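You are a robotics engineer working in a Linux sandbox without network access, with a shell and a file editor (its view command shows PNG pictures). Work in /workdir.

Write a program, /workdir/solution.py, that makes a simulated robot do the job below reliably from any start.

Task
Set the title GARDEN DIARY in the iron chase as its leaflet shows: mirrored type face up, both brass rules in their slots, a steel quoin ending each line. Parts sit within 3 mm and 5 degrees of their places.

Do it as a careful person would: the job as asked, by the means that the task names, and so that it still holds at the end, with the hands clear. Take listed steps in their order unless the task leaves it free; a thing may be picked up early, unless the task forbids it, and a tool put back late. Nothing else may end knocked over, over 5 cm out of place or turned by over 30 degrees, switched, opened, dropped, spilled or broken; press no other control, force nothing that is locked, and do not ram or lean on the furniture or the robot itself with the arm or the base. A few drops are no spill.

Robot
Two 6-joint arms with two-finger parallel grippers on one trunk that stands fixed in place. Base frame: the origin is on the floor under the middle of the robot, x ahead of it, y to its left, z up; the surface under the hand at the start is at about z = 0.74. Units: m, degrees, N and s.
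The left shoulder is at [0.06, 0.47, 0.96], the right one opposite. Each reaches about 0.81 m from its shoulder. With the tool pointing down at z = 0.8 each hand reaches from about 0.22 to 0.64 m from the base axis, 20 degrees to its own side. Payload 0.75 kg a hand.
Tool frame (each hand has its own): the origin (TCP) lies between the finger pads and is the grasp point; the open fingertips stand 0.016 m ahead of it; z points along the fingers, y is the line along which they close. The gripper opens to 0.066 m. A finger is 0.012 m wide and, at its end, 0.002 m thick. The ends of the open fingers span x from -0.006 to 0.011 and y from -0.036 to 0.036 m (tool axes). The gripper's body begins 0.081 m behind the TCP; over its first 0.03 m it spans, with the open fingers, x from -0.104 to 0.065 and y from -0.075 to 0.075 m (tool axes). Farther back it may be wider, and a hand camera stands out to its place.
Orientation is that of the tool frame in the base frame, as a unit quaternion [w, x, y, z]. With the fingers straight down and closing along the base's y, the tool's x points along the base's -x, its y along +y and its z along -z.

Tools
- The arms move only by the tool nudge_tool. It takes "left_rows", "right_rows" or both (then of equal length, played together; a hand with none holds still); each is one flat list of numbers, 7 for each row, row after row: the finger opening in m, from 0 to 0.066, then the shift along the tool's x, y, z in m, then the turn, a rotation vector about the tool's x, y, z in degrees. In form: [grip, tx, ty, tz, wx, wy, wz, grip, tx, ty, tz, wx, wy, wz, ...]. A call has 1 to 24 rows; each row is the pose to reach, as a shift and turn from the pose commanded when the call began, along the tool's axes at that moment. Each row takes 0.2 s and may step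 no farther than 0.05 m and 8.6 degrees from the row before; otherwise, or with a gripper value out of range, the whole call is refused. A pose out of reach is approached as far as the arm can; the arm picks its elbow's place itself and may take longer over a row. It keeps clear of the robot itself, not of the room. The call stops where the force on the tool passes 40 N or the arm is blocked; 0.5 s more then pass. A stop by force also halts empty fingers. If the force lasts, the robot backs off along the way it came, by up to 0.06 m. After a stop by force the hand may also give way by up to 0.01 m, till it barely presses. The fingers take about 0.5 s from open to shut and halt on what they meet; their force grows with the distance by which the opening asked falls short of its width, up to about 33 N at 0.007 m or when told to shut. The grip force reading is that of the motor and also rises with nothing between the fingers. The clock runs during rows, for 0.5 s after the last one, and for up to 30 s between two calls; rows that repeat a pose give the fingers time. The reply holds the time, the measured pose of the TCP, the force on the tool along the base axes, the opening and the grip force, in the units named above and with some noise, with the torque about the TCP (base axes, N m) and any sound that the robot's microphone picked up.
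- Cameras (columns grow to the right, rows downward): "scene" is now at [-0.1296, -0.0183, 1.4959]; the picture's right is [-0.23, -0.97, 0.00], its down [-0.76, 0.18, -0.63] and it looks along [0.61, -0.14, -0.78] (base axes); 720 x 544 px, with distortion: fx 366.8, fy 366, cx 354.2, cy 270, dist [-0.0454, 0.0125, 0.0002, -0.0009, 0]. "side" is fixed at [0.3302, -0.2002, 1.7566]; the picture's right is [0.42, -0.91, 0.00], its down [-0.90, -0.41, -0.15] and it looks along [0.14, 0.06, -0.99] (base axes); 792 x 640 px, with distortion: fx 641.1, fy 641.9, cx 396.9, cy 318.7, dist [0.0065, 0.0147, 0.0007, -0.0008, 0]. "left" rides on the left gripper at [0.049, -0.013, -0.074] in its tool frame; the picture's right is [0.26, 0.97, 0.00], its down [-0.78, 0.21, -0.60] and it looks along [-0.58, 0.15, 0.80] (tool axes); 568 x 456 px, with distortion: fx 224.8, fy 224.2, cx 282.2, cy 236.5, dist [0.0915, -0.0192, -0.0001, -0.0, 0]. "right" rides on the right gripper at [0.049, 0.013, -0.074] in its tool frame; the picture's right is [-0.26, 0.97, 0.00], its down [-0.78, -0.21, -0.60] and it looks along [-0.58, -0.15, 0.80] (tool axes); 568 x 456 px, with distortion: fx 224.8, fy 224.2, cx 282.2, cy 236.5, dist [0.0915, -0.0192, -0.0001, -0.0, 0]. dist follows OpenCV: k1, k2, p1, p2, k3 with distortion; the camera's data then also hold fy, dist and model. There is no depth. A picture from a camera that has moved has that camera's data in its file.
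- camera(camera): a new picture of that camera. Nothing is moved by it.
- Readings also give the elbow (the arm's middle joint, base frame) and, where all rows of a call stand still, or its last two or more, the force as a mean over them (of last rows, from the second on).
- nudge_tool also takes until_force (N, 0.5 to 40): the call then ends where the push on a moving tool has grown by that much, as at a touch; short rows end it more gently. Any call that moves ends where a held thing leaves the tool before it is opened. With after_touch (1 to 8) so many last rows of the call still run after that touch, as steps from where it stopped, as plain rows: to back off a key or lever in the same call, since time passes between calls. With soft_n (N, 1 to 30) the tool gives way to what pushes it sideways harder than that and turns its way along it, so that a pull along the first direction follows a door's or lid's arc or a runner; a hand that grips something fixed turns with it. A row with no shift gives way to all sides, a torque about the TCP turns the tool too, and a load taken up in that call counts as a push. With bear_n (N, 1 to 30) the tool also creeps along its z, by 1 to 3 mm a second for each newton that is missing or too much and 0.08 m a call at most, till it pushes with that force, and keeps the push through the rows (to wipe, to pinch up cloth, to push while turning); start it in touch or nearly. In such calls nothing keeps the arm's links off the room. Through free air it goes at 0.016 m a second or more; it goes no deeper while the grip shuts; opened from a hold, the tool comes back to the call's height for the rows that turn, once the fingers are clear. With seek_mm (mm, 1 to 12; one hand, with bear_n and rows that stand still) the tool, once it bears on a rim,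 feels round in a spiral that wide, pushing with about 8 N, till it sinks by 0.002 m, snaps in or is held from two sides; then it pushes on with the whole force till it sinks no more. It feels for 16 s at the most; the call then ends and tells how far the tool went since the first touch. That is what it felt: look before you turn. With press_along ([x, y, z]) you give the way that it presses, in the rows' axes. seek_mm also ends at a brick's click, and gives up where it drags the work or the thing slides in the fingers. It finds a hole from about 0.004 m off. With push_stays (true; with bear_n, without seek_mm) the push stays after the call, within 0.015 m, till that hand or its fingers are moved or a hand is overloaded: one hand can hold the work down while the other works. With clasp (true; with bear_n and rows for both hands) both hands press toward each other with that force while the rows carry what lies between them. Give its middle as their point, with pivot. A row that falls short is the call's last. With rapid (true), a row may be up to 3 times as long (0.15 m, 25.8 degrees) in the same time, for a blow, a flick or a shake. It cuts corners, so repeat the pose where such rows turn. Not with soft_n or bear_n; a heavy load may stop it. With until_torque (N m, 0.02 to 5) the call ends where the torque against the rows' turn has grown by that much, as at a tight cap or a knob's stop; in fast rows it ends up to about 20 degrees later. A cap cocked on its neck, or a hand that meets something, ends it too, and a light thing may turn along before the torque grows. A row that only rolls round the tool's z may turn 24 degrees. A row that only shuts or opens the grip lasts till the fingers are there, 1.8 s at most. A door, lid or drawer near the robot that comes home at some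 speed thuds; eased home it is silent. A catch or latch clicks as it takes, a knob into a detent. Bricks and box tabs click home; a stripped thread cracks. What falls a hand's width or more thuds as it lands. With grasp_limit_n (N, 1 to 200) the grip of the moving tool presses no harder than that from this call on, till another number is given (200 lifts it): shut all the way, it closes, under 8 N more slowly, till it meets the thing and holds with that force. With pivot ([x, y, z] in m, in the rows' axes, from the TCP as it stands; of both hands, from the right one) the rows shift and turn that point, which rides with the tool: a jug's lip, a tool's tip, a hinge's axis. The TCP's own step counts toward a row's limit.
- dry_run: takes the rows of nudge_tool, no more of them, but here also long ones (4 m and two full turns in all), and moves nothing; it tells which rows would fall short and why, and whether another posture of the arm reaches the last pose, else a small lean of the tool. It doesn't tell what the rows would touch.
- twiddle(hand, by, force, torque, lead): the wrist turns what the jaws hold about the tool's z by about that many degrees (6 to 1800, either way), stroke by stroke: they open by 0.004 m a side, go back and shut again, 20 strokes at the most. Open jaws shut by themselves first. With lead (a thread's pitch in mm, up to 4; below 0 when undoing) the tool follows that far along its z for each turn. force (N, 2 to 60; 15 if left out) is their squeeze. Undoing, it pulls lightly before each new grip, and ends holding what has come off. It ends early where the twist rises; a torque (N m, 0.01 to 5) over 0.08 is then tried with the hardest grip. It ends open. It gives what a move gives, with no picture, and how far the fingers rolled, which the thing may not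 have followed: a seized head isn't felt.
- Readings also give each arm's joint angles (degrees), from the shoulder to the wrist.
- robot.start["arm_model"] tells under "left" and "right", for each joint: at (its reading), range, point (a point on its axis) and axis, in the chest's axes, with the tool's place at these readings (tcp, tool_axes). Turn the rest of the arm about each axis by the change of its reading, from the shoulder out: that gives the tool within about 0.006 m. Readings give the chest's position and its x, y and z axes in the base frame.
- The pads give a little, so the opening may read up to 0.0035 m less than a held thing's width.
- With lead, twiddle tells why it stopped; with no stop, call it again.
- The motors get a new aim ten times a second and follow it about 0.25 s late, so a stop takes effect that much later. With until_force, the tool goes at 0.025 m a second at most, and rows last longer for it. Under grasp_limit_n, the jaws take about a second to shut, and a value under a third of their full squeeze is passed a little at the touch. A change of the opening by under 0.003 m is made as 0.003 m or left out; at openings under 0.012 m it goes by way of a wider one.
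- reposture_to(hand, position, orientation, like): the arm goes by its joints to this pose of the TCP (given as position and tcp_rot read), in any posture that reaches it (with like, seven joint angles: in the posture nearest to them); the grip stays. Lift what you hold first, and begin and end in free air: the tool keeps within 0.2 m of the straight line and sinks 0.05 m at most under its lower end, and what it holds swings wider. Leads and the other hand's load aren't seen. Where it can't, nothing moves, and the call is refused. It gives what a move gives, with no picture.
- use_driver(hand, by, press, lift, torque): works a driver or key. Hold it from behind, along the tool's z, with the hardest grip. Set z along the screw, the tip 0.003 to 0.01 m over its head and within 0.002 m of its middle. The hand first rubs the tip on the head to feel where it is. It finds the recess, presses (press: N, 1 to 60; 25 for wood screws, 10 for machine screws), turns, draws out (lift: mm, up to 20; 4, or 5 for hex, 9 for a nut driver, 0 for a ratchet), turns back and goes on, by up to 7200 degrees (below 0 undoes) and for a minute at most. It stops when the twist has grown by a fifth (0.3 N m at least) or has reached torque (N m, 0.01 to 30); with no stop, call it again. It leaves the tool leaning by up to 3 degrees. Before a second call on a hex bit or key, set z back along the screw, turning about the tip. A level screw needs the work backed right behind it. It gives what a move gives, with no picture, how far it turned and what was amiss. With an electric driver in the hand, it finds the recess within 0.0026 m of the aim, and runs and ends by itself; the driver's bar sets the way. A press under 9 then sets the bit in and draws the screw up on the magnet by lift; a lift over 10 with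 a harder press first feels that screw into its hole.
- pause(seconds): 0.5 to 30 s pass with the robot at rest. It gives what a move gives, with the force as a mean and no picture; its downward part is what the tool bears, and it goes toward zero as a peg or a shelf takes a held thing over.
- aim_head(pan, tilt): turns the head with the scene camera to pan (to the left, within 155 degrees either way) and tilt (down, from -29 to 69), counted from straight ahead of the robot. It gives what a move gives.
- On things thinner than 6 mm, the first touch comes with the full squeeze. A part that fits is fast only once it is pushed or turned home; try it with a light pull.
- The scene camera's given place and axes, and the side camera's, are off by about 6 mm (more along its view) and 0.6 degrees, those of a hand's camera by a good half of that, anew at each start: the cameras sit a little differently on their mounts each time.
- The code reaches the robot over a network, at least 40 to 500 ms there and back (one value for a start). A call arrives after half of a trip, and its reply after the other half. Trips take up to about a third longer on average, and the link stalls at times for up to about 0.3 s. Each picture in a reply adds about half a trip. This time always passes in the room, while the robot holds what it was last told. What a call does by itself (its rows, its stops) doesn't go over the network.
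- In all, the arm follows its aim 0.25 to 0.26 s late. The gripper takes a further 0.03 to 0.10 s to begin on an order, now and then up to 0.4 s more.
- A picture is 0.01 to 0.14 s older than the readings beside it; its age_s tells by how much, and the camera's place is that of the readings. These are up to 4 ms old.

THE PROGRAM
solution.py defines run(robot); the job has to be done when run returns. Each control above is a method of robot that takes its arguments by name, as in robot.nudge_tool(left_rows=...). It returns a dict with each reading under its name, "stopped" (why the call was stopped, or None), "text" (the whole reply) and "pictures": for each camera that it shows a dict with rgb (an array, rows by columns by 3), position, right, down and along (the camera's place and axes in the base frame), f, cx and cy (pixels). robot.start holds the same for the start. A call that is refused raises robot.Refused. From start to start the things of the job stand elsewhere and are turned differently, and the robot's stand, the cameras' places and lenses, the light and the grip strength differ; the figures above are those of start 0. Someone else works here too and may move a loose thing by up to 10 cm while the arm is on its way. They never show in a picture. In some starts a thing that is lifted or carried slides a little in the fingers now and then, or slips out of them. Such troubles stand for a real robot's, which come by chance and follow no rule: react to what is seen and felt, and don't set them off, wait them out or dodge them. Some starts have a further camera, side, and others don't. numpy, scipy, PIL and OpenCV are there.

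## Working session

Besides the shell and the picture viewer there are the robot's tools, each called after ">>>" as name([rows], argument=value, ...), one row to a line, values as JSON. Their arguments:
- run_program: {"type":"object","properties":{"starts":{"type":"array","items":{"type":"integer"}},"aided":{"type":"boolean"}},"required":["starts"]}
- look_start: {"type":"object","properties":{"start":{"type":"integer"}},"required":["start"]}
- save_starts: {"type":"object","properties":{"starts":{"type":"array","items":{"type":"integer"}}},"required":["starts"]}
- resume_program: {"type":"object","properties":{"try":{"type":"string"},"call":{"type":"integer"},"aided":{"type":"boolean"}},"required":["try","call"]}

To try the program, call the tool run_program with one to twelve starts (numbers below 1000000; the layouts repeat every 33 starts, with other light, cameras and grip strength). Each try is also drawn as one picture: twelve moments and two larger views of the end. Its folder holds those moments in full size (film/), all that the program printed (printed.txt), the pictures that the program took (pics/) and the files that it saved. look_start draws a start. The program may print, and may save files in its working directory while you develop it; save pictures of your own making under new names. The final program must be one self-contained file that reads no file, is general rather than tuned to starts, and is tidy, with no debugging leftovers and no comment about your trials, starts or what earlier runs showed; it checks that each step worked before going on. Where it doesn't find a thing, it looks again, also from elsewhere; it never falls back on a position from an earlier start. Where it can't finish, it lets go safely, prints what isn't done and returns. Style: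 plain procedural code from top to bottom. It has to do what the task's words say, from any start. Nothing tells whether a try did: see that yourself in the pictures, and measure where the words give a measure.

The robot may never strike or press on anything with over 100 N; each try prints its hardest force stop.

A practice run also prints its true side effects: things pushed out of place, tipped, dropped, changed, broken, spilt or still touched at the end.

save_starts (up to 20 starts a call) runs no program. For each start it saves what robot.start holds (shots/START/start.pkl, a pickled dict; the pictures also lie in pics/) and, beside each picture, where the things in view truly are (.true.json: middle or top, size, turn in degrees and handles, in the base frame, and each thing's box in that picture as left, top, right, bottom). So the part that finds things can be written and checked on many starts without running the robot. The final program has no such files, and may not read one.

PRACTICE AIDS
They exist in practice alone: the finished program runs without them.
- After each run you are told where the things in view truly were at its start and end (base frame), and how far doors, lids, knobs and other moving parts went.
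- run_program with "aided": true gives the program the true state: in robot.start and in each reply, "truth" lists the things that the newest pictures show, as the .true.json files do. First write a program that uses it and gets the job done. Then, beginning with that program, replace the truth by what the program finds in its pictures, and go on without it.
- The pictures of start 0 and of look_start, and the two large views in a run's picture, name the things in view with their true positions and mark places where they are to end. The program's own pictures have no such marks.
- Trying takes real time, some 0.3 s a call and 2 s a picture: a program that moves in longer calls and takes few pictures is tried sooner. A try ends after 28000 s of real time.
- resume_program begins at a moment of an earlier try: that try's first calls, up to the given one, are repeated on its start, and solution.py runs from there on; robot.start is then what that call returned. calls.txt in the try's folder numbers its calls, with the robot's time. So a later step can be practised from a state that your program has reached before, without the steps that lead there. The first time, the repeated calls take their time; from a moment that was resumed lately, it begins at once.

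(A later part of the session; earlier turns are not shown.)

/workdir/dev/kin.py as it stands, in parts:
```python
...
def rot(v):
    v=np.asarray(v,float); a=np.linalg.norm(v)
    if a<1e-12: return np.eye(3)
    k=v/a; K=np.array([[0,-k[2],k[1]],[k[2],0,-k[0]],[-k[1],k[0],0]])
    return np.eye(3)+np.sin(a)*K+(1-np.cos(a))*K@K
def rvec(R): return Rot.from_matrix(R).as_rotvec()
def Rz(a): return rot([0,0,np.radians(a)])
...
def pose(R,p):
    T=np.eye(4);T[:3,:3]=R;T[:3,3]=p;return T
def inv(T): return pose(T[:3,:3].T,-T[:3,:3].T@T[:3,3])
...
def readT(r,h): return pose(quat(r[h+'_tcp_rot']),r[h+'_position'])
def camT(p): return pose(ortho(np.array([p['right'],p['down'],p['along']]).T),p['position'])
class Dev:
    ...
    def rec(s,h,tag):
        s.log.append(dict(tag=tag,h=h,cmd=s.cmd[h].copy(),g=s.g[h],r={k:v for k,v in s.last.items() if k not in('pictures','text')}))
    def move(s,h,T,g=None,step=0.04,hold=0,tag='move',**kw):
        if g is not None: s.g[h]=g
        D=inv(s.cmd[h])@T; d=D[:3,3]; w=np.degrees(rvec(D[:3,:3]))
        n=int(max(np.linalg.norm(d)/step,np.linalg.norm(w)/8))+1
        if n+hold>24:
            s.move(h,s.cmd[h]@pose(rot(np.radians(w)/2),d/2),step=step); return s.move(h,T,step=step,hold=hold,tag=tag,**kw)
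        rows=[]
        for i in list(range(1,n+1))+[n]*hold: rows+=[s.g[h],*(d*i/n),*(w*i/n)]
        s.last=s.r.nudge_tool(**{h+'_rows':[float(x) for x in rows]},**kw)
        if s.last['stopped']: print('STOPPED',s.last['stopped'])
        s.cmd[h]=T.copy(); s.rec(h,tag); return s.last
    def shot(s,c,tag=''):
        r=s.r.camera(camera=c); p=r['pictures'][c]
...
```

View /workdir/tmp/a.png

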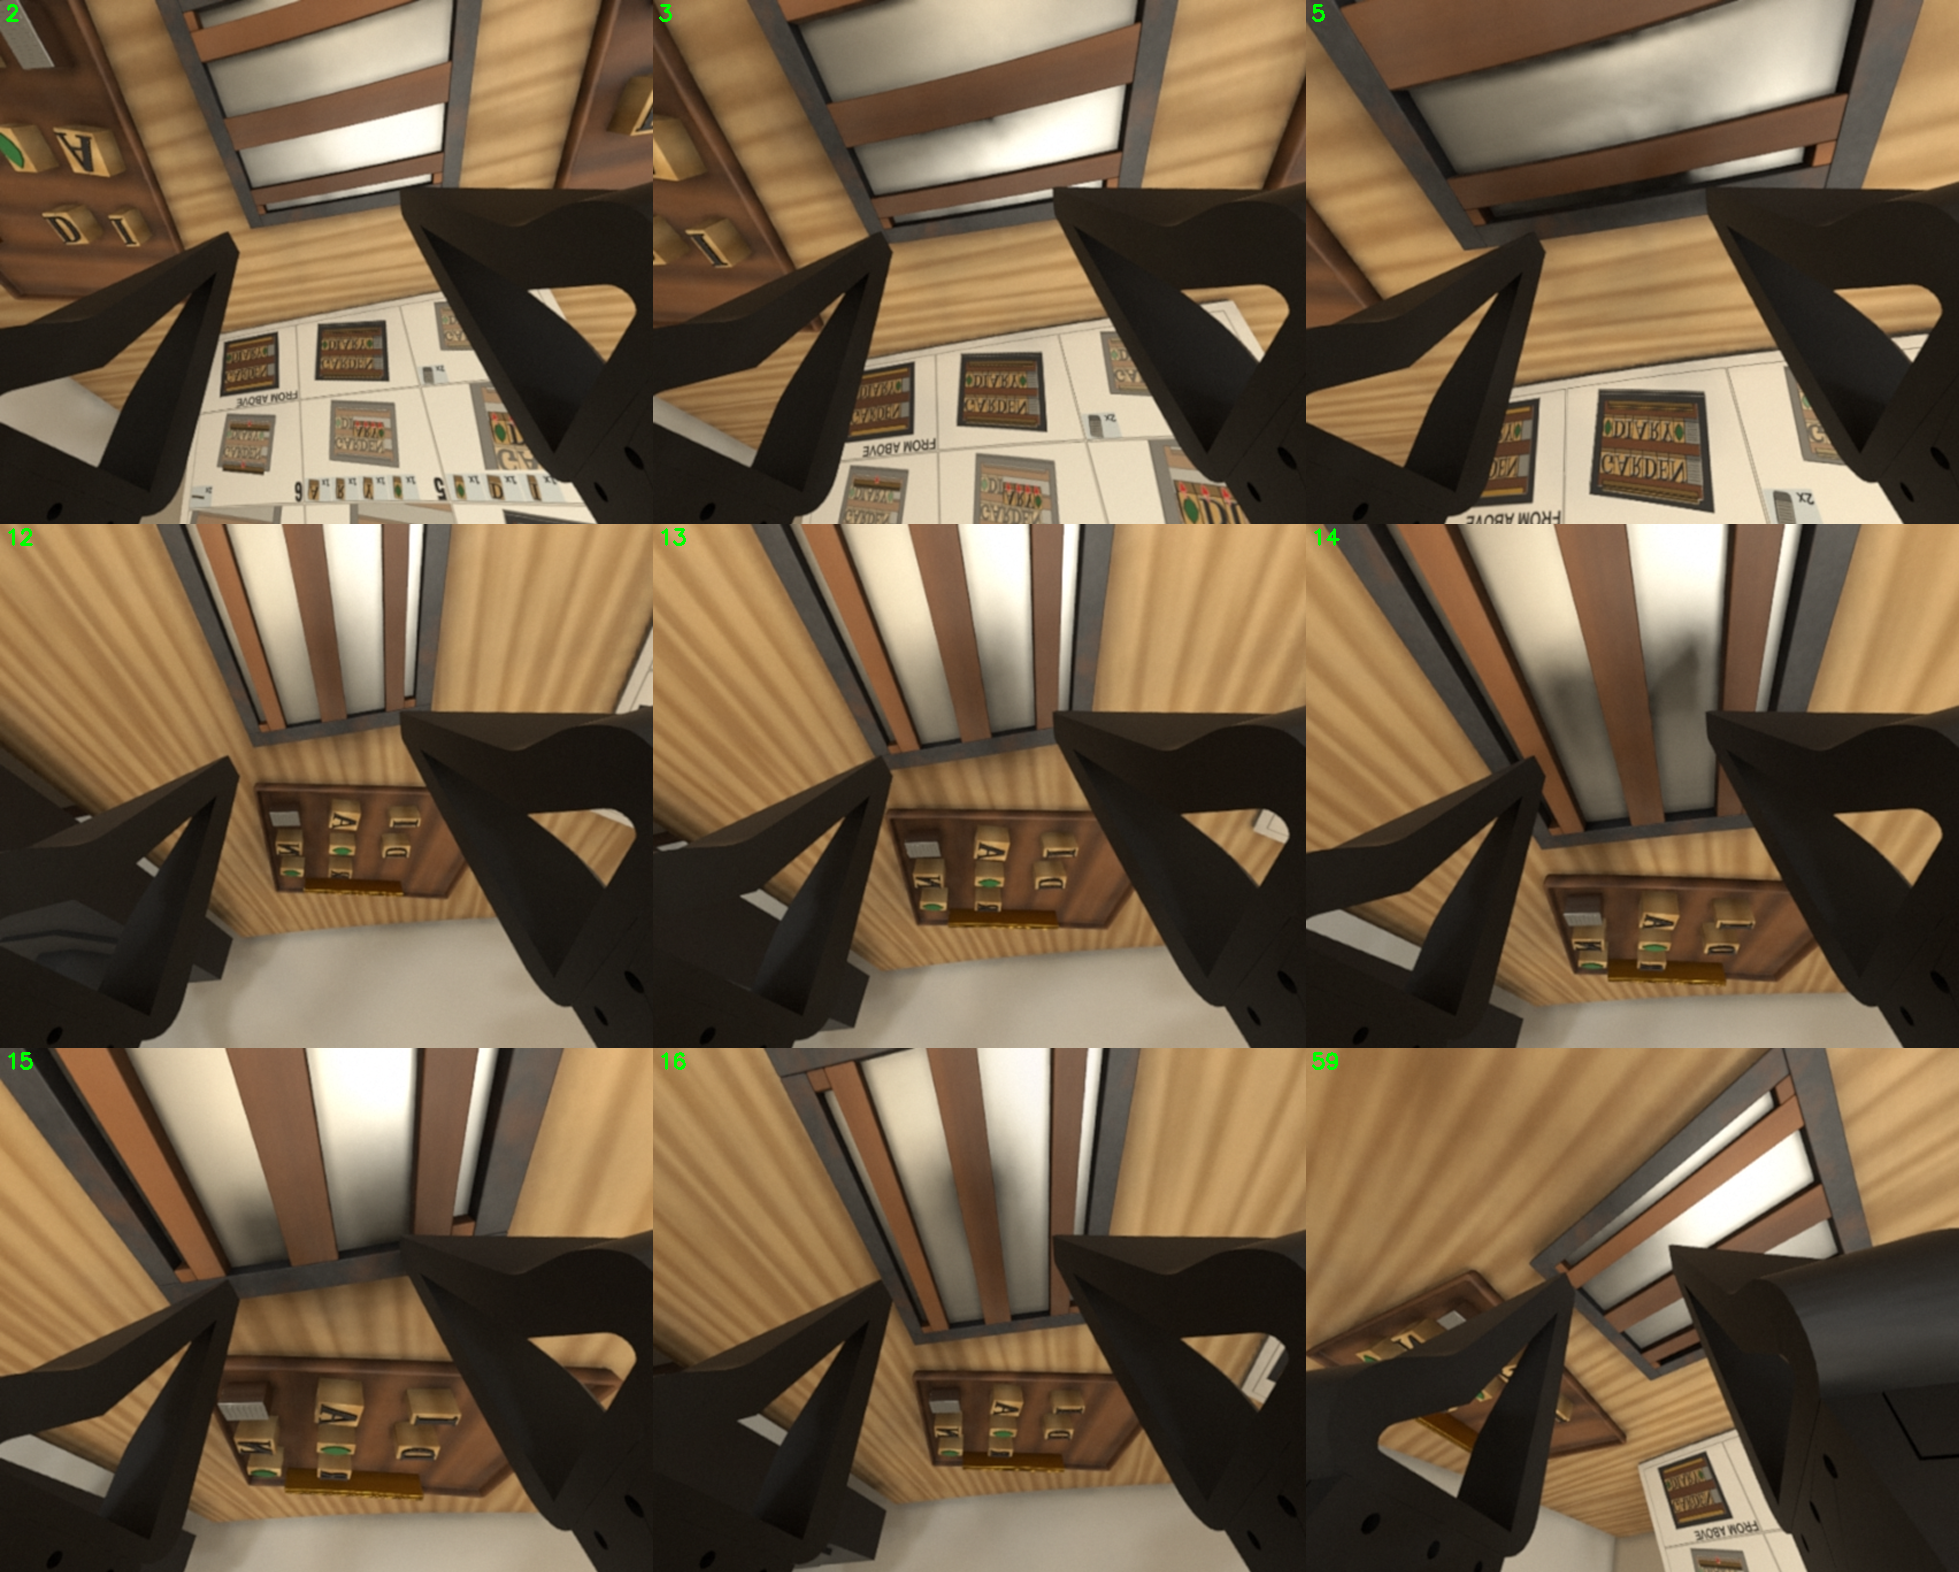

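```bash
cd /workdir; python3 - <<'E'
s=open('dev/kin.py').read()
s=s.replace("""        s.cmd[h]=T.copy(); s.rec(h,tag); return s.last
    def shot""","""        s.cmd[h]=readT(s.last,h) if s.last['stopped'] and 'now the measured' in s.last['stopped'] else T.copy()
        s.rec(h,tag); return s.last
    def shot""")
open('dev/kin.py','w').write(s)
E
cat > dev/vis.py <<'E'
from kin import *
import cv2
from scipy.ndimage import map_coordinates
def project(p,X):
    z=np.maximum(X[...,2],1e-4); x=X[...,0]/z;y=X[...,1]/z
    k1,k2,p1,p2,k3=p['dist']; r2=np.minimum(x*x+y*y,3.5); s=1+r2*(k1+r2*(k2+r2*k3))
    return np.stack([p['f']*(x*s+2*p1*x*y+p2*(r2+2*x*x))+p['cx'],p['fy']*(y*s+p1*(r2+2*y*y)+2*p2*x*y)+p['cy']],-1)
def rays(p,uv):
    K=np.array([[p['f'],0,p['cx']],[0,p['fy'],p['cy']],[0,0,1]])
    n=cv2.undistortPointsIter(np.array(uv,float).reshape(-1,1,2),K,np.array(p['dist'],float),None,None,(3,50,1e-9)).reshape(-1,2)
    return np.c_[n,np.ones(len(n))]
def app(T,X): return np.asarray(X)@T[:3,:3].T+T[:3,3]
def rectify(p,Tco,xr,yr,z,res,interp=cv2.INTER_CUBIC):
    xs=np.arange(xr[0],xr[1]+res/2,res);ys=np.arange(yr[1],yr[0]-res/2,-res)
    X,Y=np.meshgrid(xs,ys);uv=project(p,app(Tco,np.stack([X,Y,np.full_like(X,z)],-1))).astype(np.float32)
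    return cv2.remap(p['rgb'],uv[...,0],uv[...,1],interp)
def bump(T,d): return T@pose(rot(d[3:]),d[:3])
E
cat > tmp/an3.py <<'E'
import sys; sys.path.insert(0,'/workdir/dev')
from vis import *; import pickle
L=pickle.load(open('runs/006_start9/log.pkl','rb'))
Tw=pose(Rz(-95),[0.482,-0.147,0.74])
ims=[]
for i in [2,6,16,21,31,41]:
    p=L['log'][i]['pics'][0]
    im=rectify(p,inv(camT(p))@Tw,(-.13,.13),(-.11,.11),0.016,0.0004)
    cv2.rectangle(im,(85,75),(565,475),(0,255,0),1)
    ims.append(im[:,:,::-1])
cv2.imwrite('tmp/a.png',np.vstack([np.hstack(ims[:3]),np.hstack(ims[3:])]))
E
python3 tmp/an3.py
```

```text
(no output)
```

View /workdir/tmp/a.png

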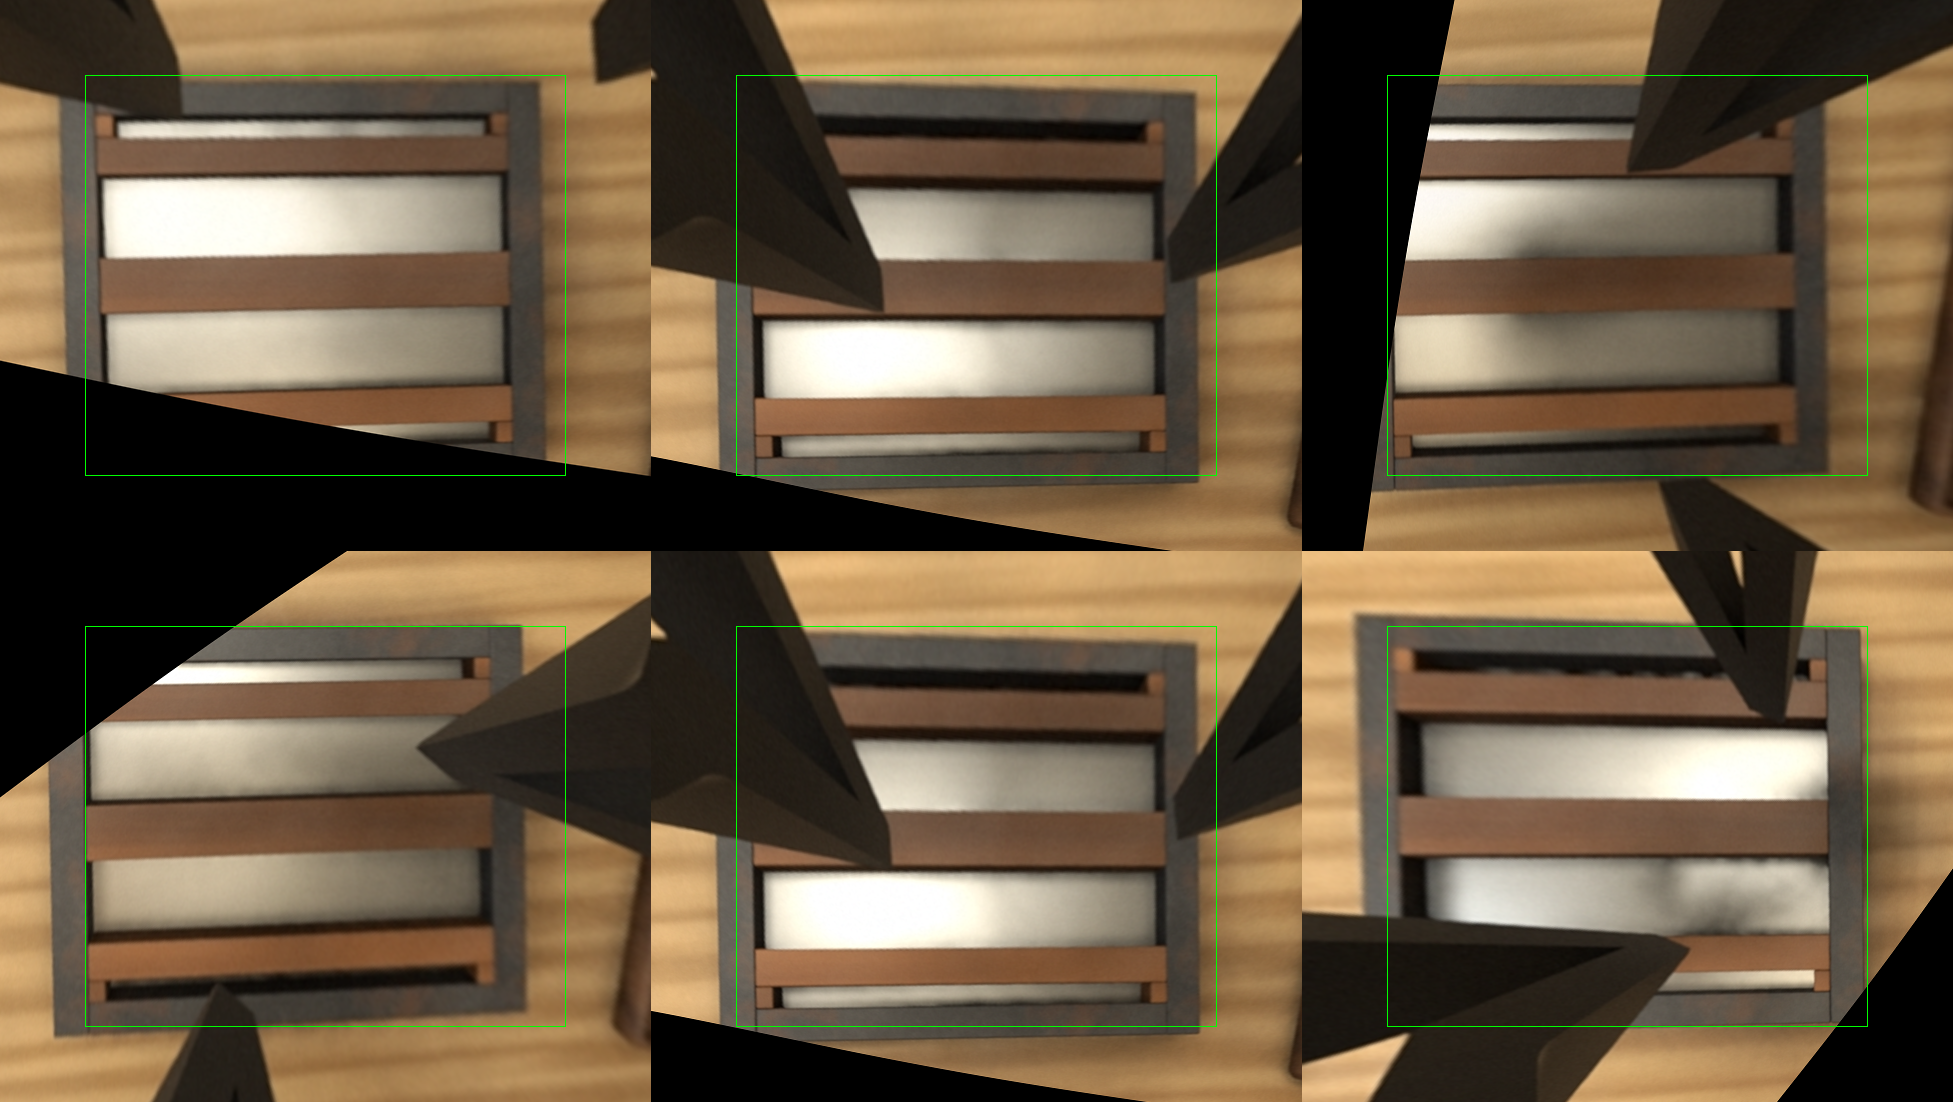

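```bash
cd /workdir; cat > tmp/sheet.py <<'E'
import sys; sys.path.insert(0,'/workdir/dev')
from kin import *; import pickle,cv2
def sheet(L,idx,name='tmp/a.png',cols=3,f=1.0,gam=1.0):
    ims=[cv2.resize(L['log'][i]['pics'][0]['rgb'][:,:,::-1],None,fx=f,fy=f,interpolation=cv2.INTER_CUBIC) for i in idx]
    ims=[(255*(im/255.)**gam).astype(np.uint8) for im in ims]
    for i,im in zip(idx,ims): cv2.putText(im,str(i)+' '+L['log'][i]['tag'],(5,20),0,.6,(0,255,0),2)
    while len(ims)%cols: ims.append(ims[0]*0)
    cv2.imwrite(name,np.vstack([np.hstack(ims[k:k+cols]) for k in range(0,len(ims),cols)]))
if __name__=='__main__':
    L=pickle.load(open(sys.argv[1]+'/log.pkl','rb'))
    sheet(L,eval(sys.argv[2]),**(eval(sys.argv[3]) if len(sys.argv)>3 else {}))
E
python3 tmp/sheet.py runs/006_start9 "[57,58,60,61,62,63,102,103,121]" "dict(gam=0.7)"
```

```text
(no output)
```

View /workdir/tmp/a.png

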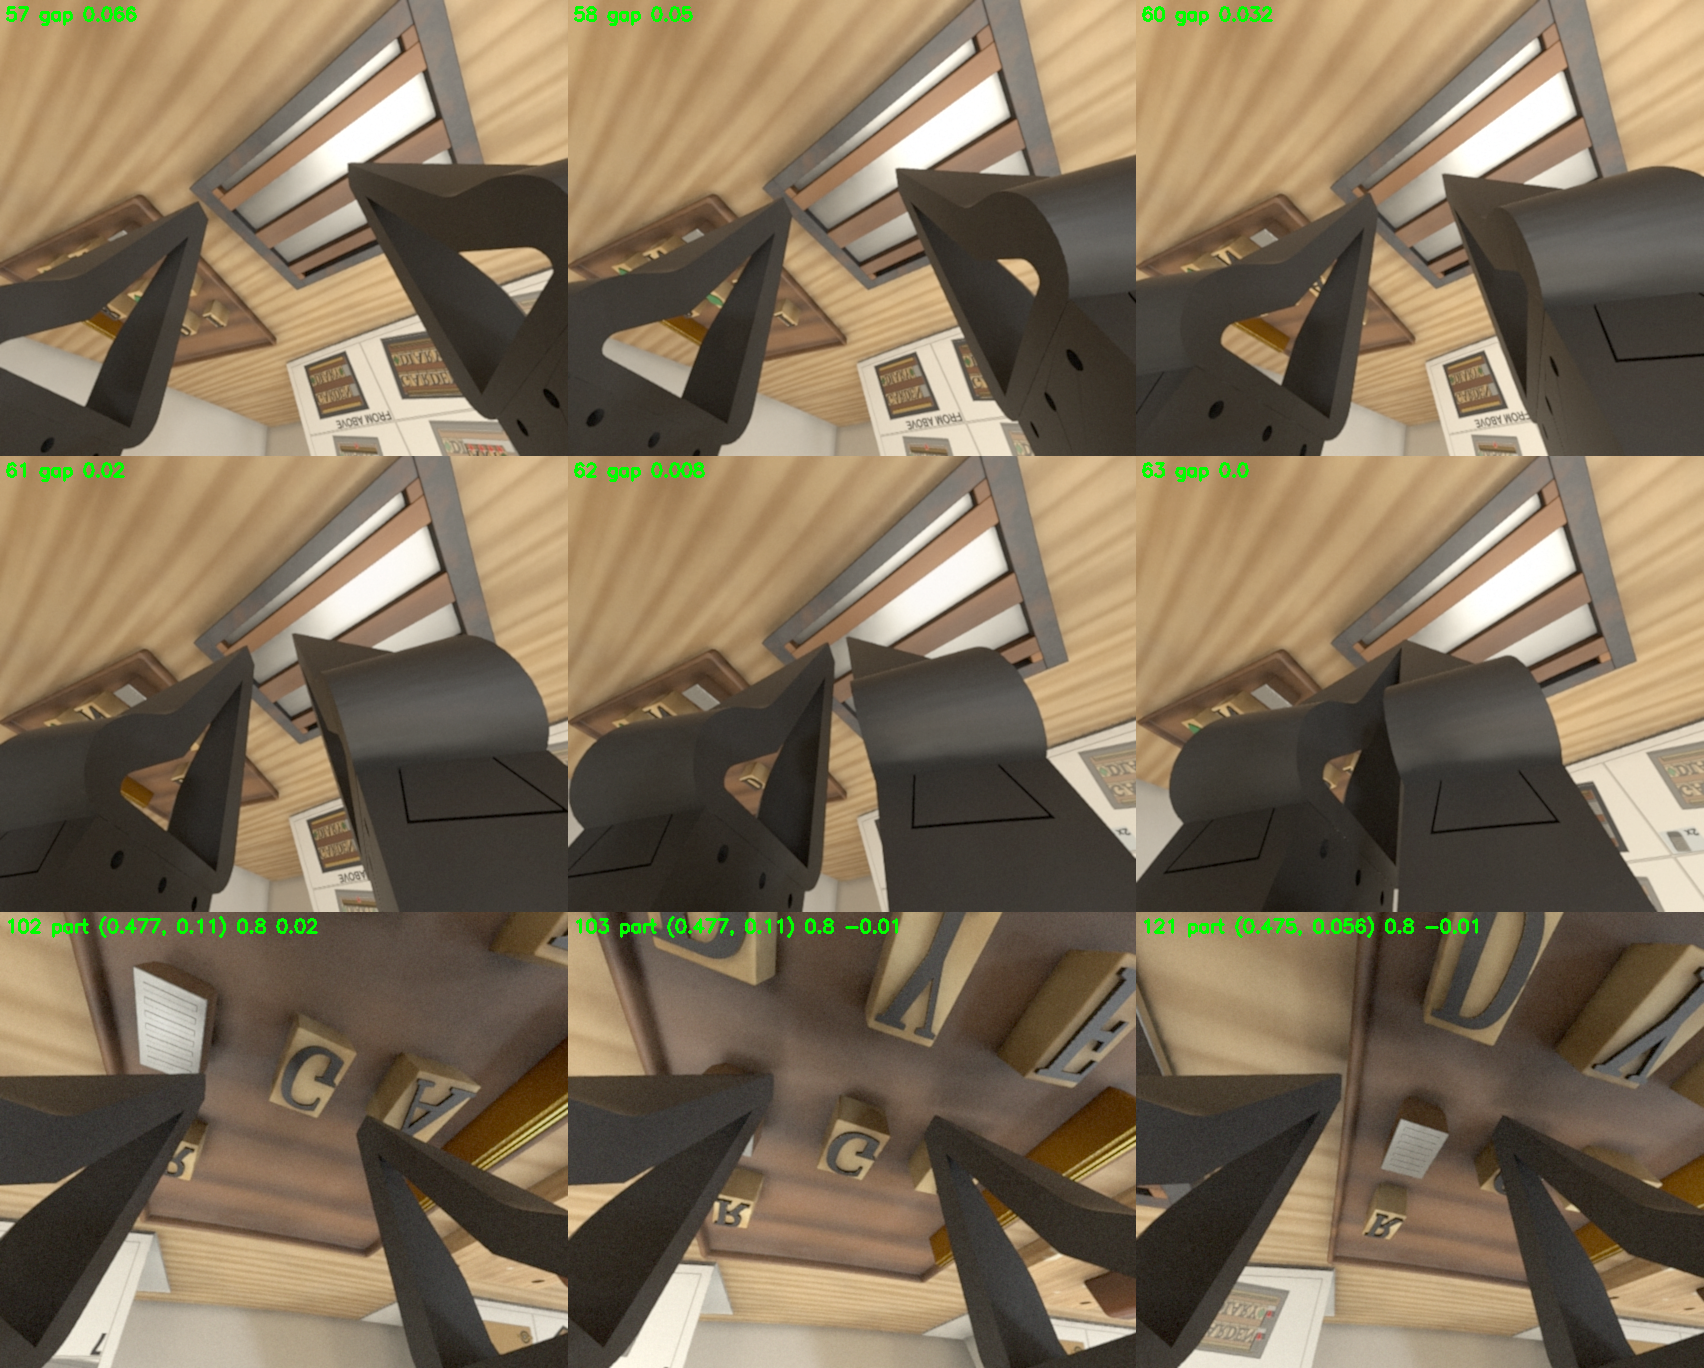

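```bash
cd /workdir; cat > dev/fit.py <<'E'
from vis import *
TABLE=(195,150,90); IRON=((75,72,68),(26,25,23)); WOOD=((130,82,52),(50,28,14)); BED=((185,178,160),(40,40,40))
def box(lo,hi,col): return dict(T=pose(np.eye(3),(np.array(lo)+hi)/2),h=(np.array(hi)-lo)/2,col=col)
G0=dict(U=.096,V=.080,u=.083,v=.067,a=.011,b=.0445,c=.058,e=.0758,H=.016,s=.014,f=.003)
def chase_boxes(g):
    B=[box([-g['u'],-g['v'],0],[g['u'],g['v'],g['f']],BED),box([-g['u'],-g['a'],0],[g['u'],g['a'],g['s']],WOOD)]
    for s in(1,-1):
        def sb(x0,x1,y0,y1,z,col): B.append(box([min(x0,x1),min(y0,y1),0],[max(x0,x1),max(y0,y1),z],col))
        sb(s*g['u'],s*g['U'],-g['V'],g['V'],g['H'],IRON)
        sb(-g['u'],g['u'],s*g['v'],s*g['V'],g['H'],IRON)
        sb(-g['u'],g['u'],s*g['b'],s*g['c'],g['s'],WOOD)
        for t in(1,-1): sb(t*g['e'],t*g['u'],s*g['c'],s*g['v'],g['s'],WOOD)
    return B
def cast(o,d,B,back=TABLE):
    best=np.full(len(d),np.inf);col=np.tile(np.array(back,float),(len(d),1));who=np.full(len(d),-1)
    for i,b in enumerate(B):
        R=b['T'][:3,:3];oo=(o-b['T'][:3,3])@R;dd=d@R;dd[np.abs(dd)<1e-9]=1e-9
        t1=(-b['h']-oo)/dd;t2=(b['h']-oo)/dd;tn=np.minimum(t1,t2);t=tn.max(1)
        hit=(t<np.maximum(t1,t2).min(1))&(t>0)&(t<best)
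        best[hit]=t[hit];who[hit]=i;col[hit]=np.array(b['col'],float)[(tn[hit].argmax(1)!=2).astype(int)]
    return best,col,who
def box_edges(B,sp):
    P=[];D=[];I=[]
    for i,b in enumerate(B):
        for ax in range(3):
            n=max(1,int(2*b['h'][ax]/sp));o=[k for k in range(3) if k!=ax]
            for s in(-1,1):
                for t in(-1,1):
                    x=np.zeros((n,3));x[:,ax]=(np.arange(n)+.5)/n*2-1;x[:,o[0]]=s;x[:,o[1]]=t
                    P.append(app(b['T'],x*b['h']));D.append(np.tile(b['T'][:3,ax],(n,1)));I+=[i]*n
    return np.vstack(P),np.vstack(D),np.array(I)
def finger_mask(p):
    g=cv2.GaussianBlur(p['rgb'],(0,0),2).max(2)
    m=np.zeros(g.shape,np.uint8)
    cv2.fillPoly(m,[np.array([[0,290],[205,190],[220,220],[150,456],[0,456]]),np.array([[338,155],[568,150],[568,456],[490,456],[338,185]])],1)
    return m>0
def measure(p,T,B,E,W,mask,half=3.0):
    """T: camera<-model. returns indices, uv of found edge, normals, quality"""
    P,D,I=E;X=app(T,P);uv=project(p,X);tg=project(p,app(T,P+D*1e-4))-uv
    tg/=np.linalg.norm(tg,axis=1,keepdims=True)+1e-12;n=np.c_[-tg[:,1],tg[:,0]]
    Hh,Ww=mask.shape;m=W+half+2
    ok=(X[:,2]>.02)&(uv[:,0]>m)&(uv[:,0]<Ww-m)&(uv[:,1]>m)&(uv[:,1]<Hh-m)&((X[:,0]**2+X[:,1]**2)<3*X[:,2]**2)
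    k=np.flatnonzero(ok)
    for s in(-half-1,0,half+1):
        q=(uv[k]+s*n[k]).round().astype(int);k=k[~mask[q[:,1],q[:,0]]]
    Ti=inv(T);o=Ti[:3,3]
    t,_,_=cast(o,P[k]-o,B);k=k[t>0.997]
    s=np.arange(-half-2,half+2.01,.25)+1e-3
    r=rays(p,(uv[k,None]+s[None,:,None]*n[k,None]).reshape(-1,2))@Ti[:3,:3].T
    _,col,_=cast(o,r,B);col=col.reshape(len(k),len(s),3)
    mid=len(s)//2;good=np.abs(col[:,mid+1]-col[:,mid-1]).max(1)>20
    k=k[good];col=col[good]
    from scipy.ndimage import gaussian_filter1d
    pred=np.sqrt(gaussian_filter1d(col**2,4.0,axis=1))[:,8:-8:2]
    s2=np.arange(-half-W,half+W+.01,.5)
    im=p['rgb'].astype(np.float32);prof=0
    for a in(-1.5,0,1.5):
        q=(uv[k,None]+s2[None,:,None]*n[k,None]+a*tg[k,None]).astype(np.float32)
        prof=prof+cv2.remap(im,q[...,0],q[...,1],cv2.INTER_LINEAR)/3
    win=np.lib.stride_tricks.sliding_window_view(prof,pred.shape[1],axis=1)
    win=win-win.mean(3,keepdims=True);pr=(pred-pred.mean(1,keepdims=True)).transpose(0,2,1)
    nw=np.sqrt((win**2).sum((2,3)));npr=np.sqrt((pr**2).sum((1,2)))
    sc=np.einsum('kscw,kcw->ks',win,pr)/(npr[:,None]*np.sqrt(nw**2+(0.15*npr[:,None])**2)+1e-6)
    j=sc[:,1:-1].argmax(1)+1;a=np.arange(len(k));y0,y1,y2=sc[a,j-1],sc[a,j],sc[a,j+1]
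    good=(y1>.75)&(y1>=y0)&(y1>=y2)
    off=(j+np.clip(.5*(y0-y2)/np.minimum(y0-2*y1+y2,-1e-9),-1,1))*.5-W
    return k[good],(uv[k]+off[:,None]*n[k])[good],n[k][good],len(k)
def solve(p,T,P,uv,n,T0=None,prior=None,sig=.5):
    for it in range(6):
        f=lambda T:((project(p,app(T,P))-uv)*n).sum(1)
        r=f(T);J=np.stack([(f(bump(T,d))-r)/1e-5 for d in np.eye(6)*1e-5],1)
        sg=max(sig,1.5*np.median(np.abs(r)));w=1/(1+(r/sg)**2)**2/sg**2
        A=J.T@(J*w[:,None]);b=J.T@(w*r)
        if T0 is not None:
            Dd=inv(T0)@T;e=np.r_[Dd[:3,3],rvec(Dd[:3,:3])];A=A+np.diag(1/np.array(prior)**2);b=b+e/np.array(prior)**2
        T=bump(T,-np.linalg.solve(A,b))
    return T,f(T),A
def fit(p,T,B,mask,Ws=(16,8,4,2,2),sp=.005,prior=(.05,)*3+(.1,)*3):
    E=box_edges(B,sp);T0=T
    for W in Ws:
        k,uv,n,N=measure(p,T,B,E,W,mask)
        T,r,A=solve(p,T,E[0][k],uv,n,T0,prior)
    return T,dict(k=k,uv=uv,n=n,r=r,N=N,E=E,A=A)
def draw(p,inf,f=2):
    im=cv2.resize(p['rgb'][:,:,::-1],None,fx=f,fy=f,interpolation=cv2.INTER_CUBIC)
    for u,r in zip(inf['uv'],inf['r']): cv2.circle(im,tuple(((u+.5)*f-.5).round().astype(int)),1,(0,255,0) if abs(r)<.5 else (0,0,255),-1)
    return im
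E
cat > tmp/an4.py <<'E'
import sys; sys.path.insert(0,'/workdir/dev')
from fit import *; import pickle,time
np.set_printoptions(precision=2,suppress=True,linewidth=200)
L=pickle.load(open('runs/006_start9/log.pkl','rb'))
Tw=pose(Rz(-95),[0.482,-0.147,0.74]);B=chase_boxes(G0);out={}
for i in range(2,58):
    p=L['log'][i]['pics'][0];t=time.time();best=None
    mask=finger_mask(p)
    for dx,dy in[(-.01,-.002),(-.015,0),(-.005,0),(-.01,.005),(-.01,-.008)]:
        T0=inv(camT(p))@Tw@pose(np.eye(3),[dx,dy,0])
        try:T,inf=fit(p,T0,B,mask,Ws=(24,16,8,4,2,2))
        except Exception as e: continue
        s=(np.abs(inf['r'])<.7).sum()/inf['N']
        if best is None or s>best[0]: best=(s,T,inf)
        if s>.7: break
    s,T,inf=best;D=inv(Tw)@camT(p)@T
    print(i,'%.2f'%s,inf['N'],D[:3,3]*1000,np.degrees(rvec(D[:3,:3])),'%.2f'%np.median(np.abs(inf['r'])),'%.1fs'%(time.time()-t))
    out[i]=(s,T)
    if i in(3,16,21,41): cv2.imwrite(f'tmp/d{i}.png',draw(p,inf,1.6))
pickle.dump(out,open('tmp/ch.pkl','wb'))
ims=[cv2.imread(f'tmp/d{i}.png') for i in(3,16,21,41)]
cv2.imwrite('tmp/a.png',np.vstack([np.hstack(ims[:2]),np.hstack(ims[2:])]))
E
python3 tmp/an4.py
```

```text
2 0.77 390 [-7.33 -2.43  0.84] [1.13 2.85 1.33] 0.23 0.2s
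3 0.68 307 [-4.34 -3.14  0.1 ] [1.29 3.21 1.24] 0.41 0.9s
4 0.50 301 [-4.34 -4.43  1.49] [-0.4   2.15  0.35] 0.30 0.9s
5 0.55 239 [-0.53 -3.66 -0.85] [1.14 3.58 1.17] 0.24 0.8s
6 0.65 398 [-5.58 -3.87  0.36] [-0.09  2.53  0.7 ] 0.19 1.2s
7 0.83 400 [-10.69  -4.53   2.55] [0.8  3.02 1.18] 0.21 0.2s
8 0.66 359 [-8.12 -4.61  1.2 ] [0.93 2.36 1.02] 0.25 1.0s
9 0.53 360 [-6.77 -5.38  0.46] [0.24 2.44 0.75] 0.24 1.0s
10 0.55 241 [-5.17 -6.33  2.37] [1.53 2.71 1.12] 0.33 0.7s
11 0.59 417 [-8.98 -5.4   0.7 ] [-0.25  2.66  0.9 ] 0.21 1.2s
12 0.73 337 [-14.13  -3.89   2.46] [0.42 2.14 0.84] 0.29 0.2s
13 0.67 298 [-12.04  -4.1    2.23] [1.02 1.82 0.98] 0.29 0.9s
14 0.45 285 [-10.54  -4.42   0.49] [0.54 2.3  0.64] 0.24 0.8s
15 0.59 200 [-9.13 -5.47  2.74] [1.41 1.99 0.82] 0.28 0.6s
16 0.51 389 [-12.96  -3.4    0.27] [0.4  2.31 1.02] 0.50 1.1s
17 0.74 402 [-16.8   -1.38   1.81] [0.67 1.64 1.13] 0.32 0.2s
18 0.60 366 [-14.89  -1.11   1.88] [0.76 1.95 0.97] 0.29 1.1s
19 0.53 337 [-10.61  -0.93   1.66] [1.74 2.59 0.67] 0.17 1.0s
20 0.51 206 [-12.3   -2.31   2.42] [0.53 1.69 0.87] 0.16 0.6s
21 0.62 442 [-13.16  -0.51   0.46] [1.36 2.45 1.05] 0.39 1.2s
22 0.77 349 [-14.55  -3.81   2.28] [0.46 2.13 0.81] 0.28 0.2s
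23 0.64 297 [-12.12  -4.15   2.  ] [0.88 1.77 1.  ] 0.26 0.8s
24 0.45 295 [-10.78  -4.37   0.4 ] [0.48 2.24 0.62] 0.21 0.8s
25 0.58 196 [-9.15 -5.44  3.08] [1.49 2.12 0.67] 0.35 0.6s
26 0.57 401 [-12.14  -3.66  -0.01] [0.22 2.57 0.94] 0.49 1.1s
27 0.78 395 [-7.06 -2.6   0.46] [0.99 2.81 1.35] 0.22 0.2s
28 0.69 307 [-4.48 -2.92  0.14] [1.14 3.22 1.27] 0.37 0.9s
29 0.47 299 [-4.07 -4.3   1.4 ] [-0.34  2.17  0.33] 0.30 0.9s
30 0.57 238 [-0.76 -3.67 -0.97] [1.19 3.3  1.22] 0.22 0.7s
31 0.64 392 [-5.33 -3.84  0.42] [-0.08  2.51  0.72] 0.16 1.2s
32 0.80 458 [-6.36  0.97 -0.03] [0.85 3.36 1.46] 0.24 0.3s
33 0.68 385 [-3.11  0.64 -0.56] [0.04 3.62 1.45] 0.25 1.1s
34 0.54 337 [-2.54 -1.06  1.9 ] [-0.21  1.82  0.28] 0.33 1.0s
35 0.64 278 [-10.21   8.37   6.82] [1.49 4.65 1.98] 0.22 0.8s
36 0.63 265 [-0.18 -0.91 -1.74] [-0.42  2.85  1.13] 0.19 0.8s
37 0.62 309 [-4.49  3.76 -1.83] [0.56 3.16 1.52] 0.27 0.9s
38 0.58 282 [-2.64  3.34 -3.09] [0.27 3.15 1.49] 0.22 0.8s
39 0.63 229 [ 0.72  0.27 -2.46] [-0.11  2.63  0.97] 0.23 0.7s
40 0.57 233 [-0.32  1.44 -1.14] [-0.16  2.97  1.07] 0.20 0.7s
41 0.69 397 [-3.33 -0.2   2.72] [-0.    2.31  0.55] 0.23 1.1s
42 0.77 460 [-9.46  3.64  1.16] [1.2  2.42 0.75] 0.35 0.3s
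43 0.58 354 [-5.66  3.19  1.  ] [-0.37  2.6   0.73] 0.29 1.0s
44 0.57 393 [-3.64  2.73  1.58] [0.37 2.47 0.7 ] 0.33 1.2s
45 0.53 237 [-3.92  3.69 -0.56] [0.1  2.86 0.77] 0.18 0.7s
46 0.62 393 [-5.09  3.02  2.28] [0.6  2.41 0.78] 0.25 1.2s
47 0.81 448 [-5.8   1.41  1.36] [0.57 2.47 0.95] 0.26 0.3s
48 0.61 375 [-3.01  1.57 -0.51] [0.41 3.09 1.09] 0.22 1.1s
49 0.54 336 [-0.84  0.31  1.93] [-0.03  2.79  0.63] 0.31 1.0s
50 0.65 237 [ 0.26  0.88 -0.76] [-0.57  3.09  1.15] 0.22 0.7s
51 0.68 397 [-3.49  0.11  2.65] [0.08 2.28 0.54] 0.24 1.1s
52 0.77 376 [-7.92 -4.53  2.08] [1.14 2.29 0.98] 0.35 0.2s
53 0.60 307 [-4.88 -5.15  0.9 ] [1.07 2.36 0.84] 0.29 0.9s
54 0.52 265 [-4.64 -5.12  0.88] [0.31 2.06 0.36] 0.29 0.8s
55 0.53 178 [-2.82 -6.36  2.07] [0.82 2.31 0.56] 0.17 0.6s
56 0.52 353 [-6.72 -5.33  1.73] [-0.32  1.93  0.42] 0.27 1.0s
57 0.64 414 [-8.37 -6.11  2.97] [0.47 4.22 0.92] 0.31 1.1s
```

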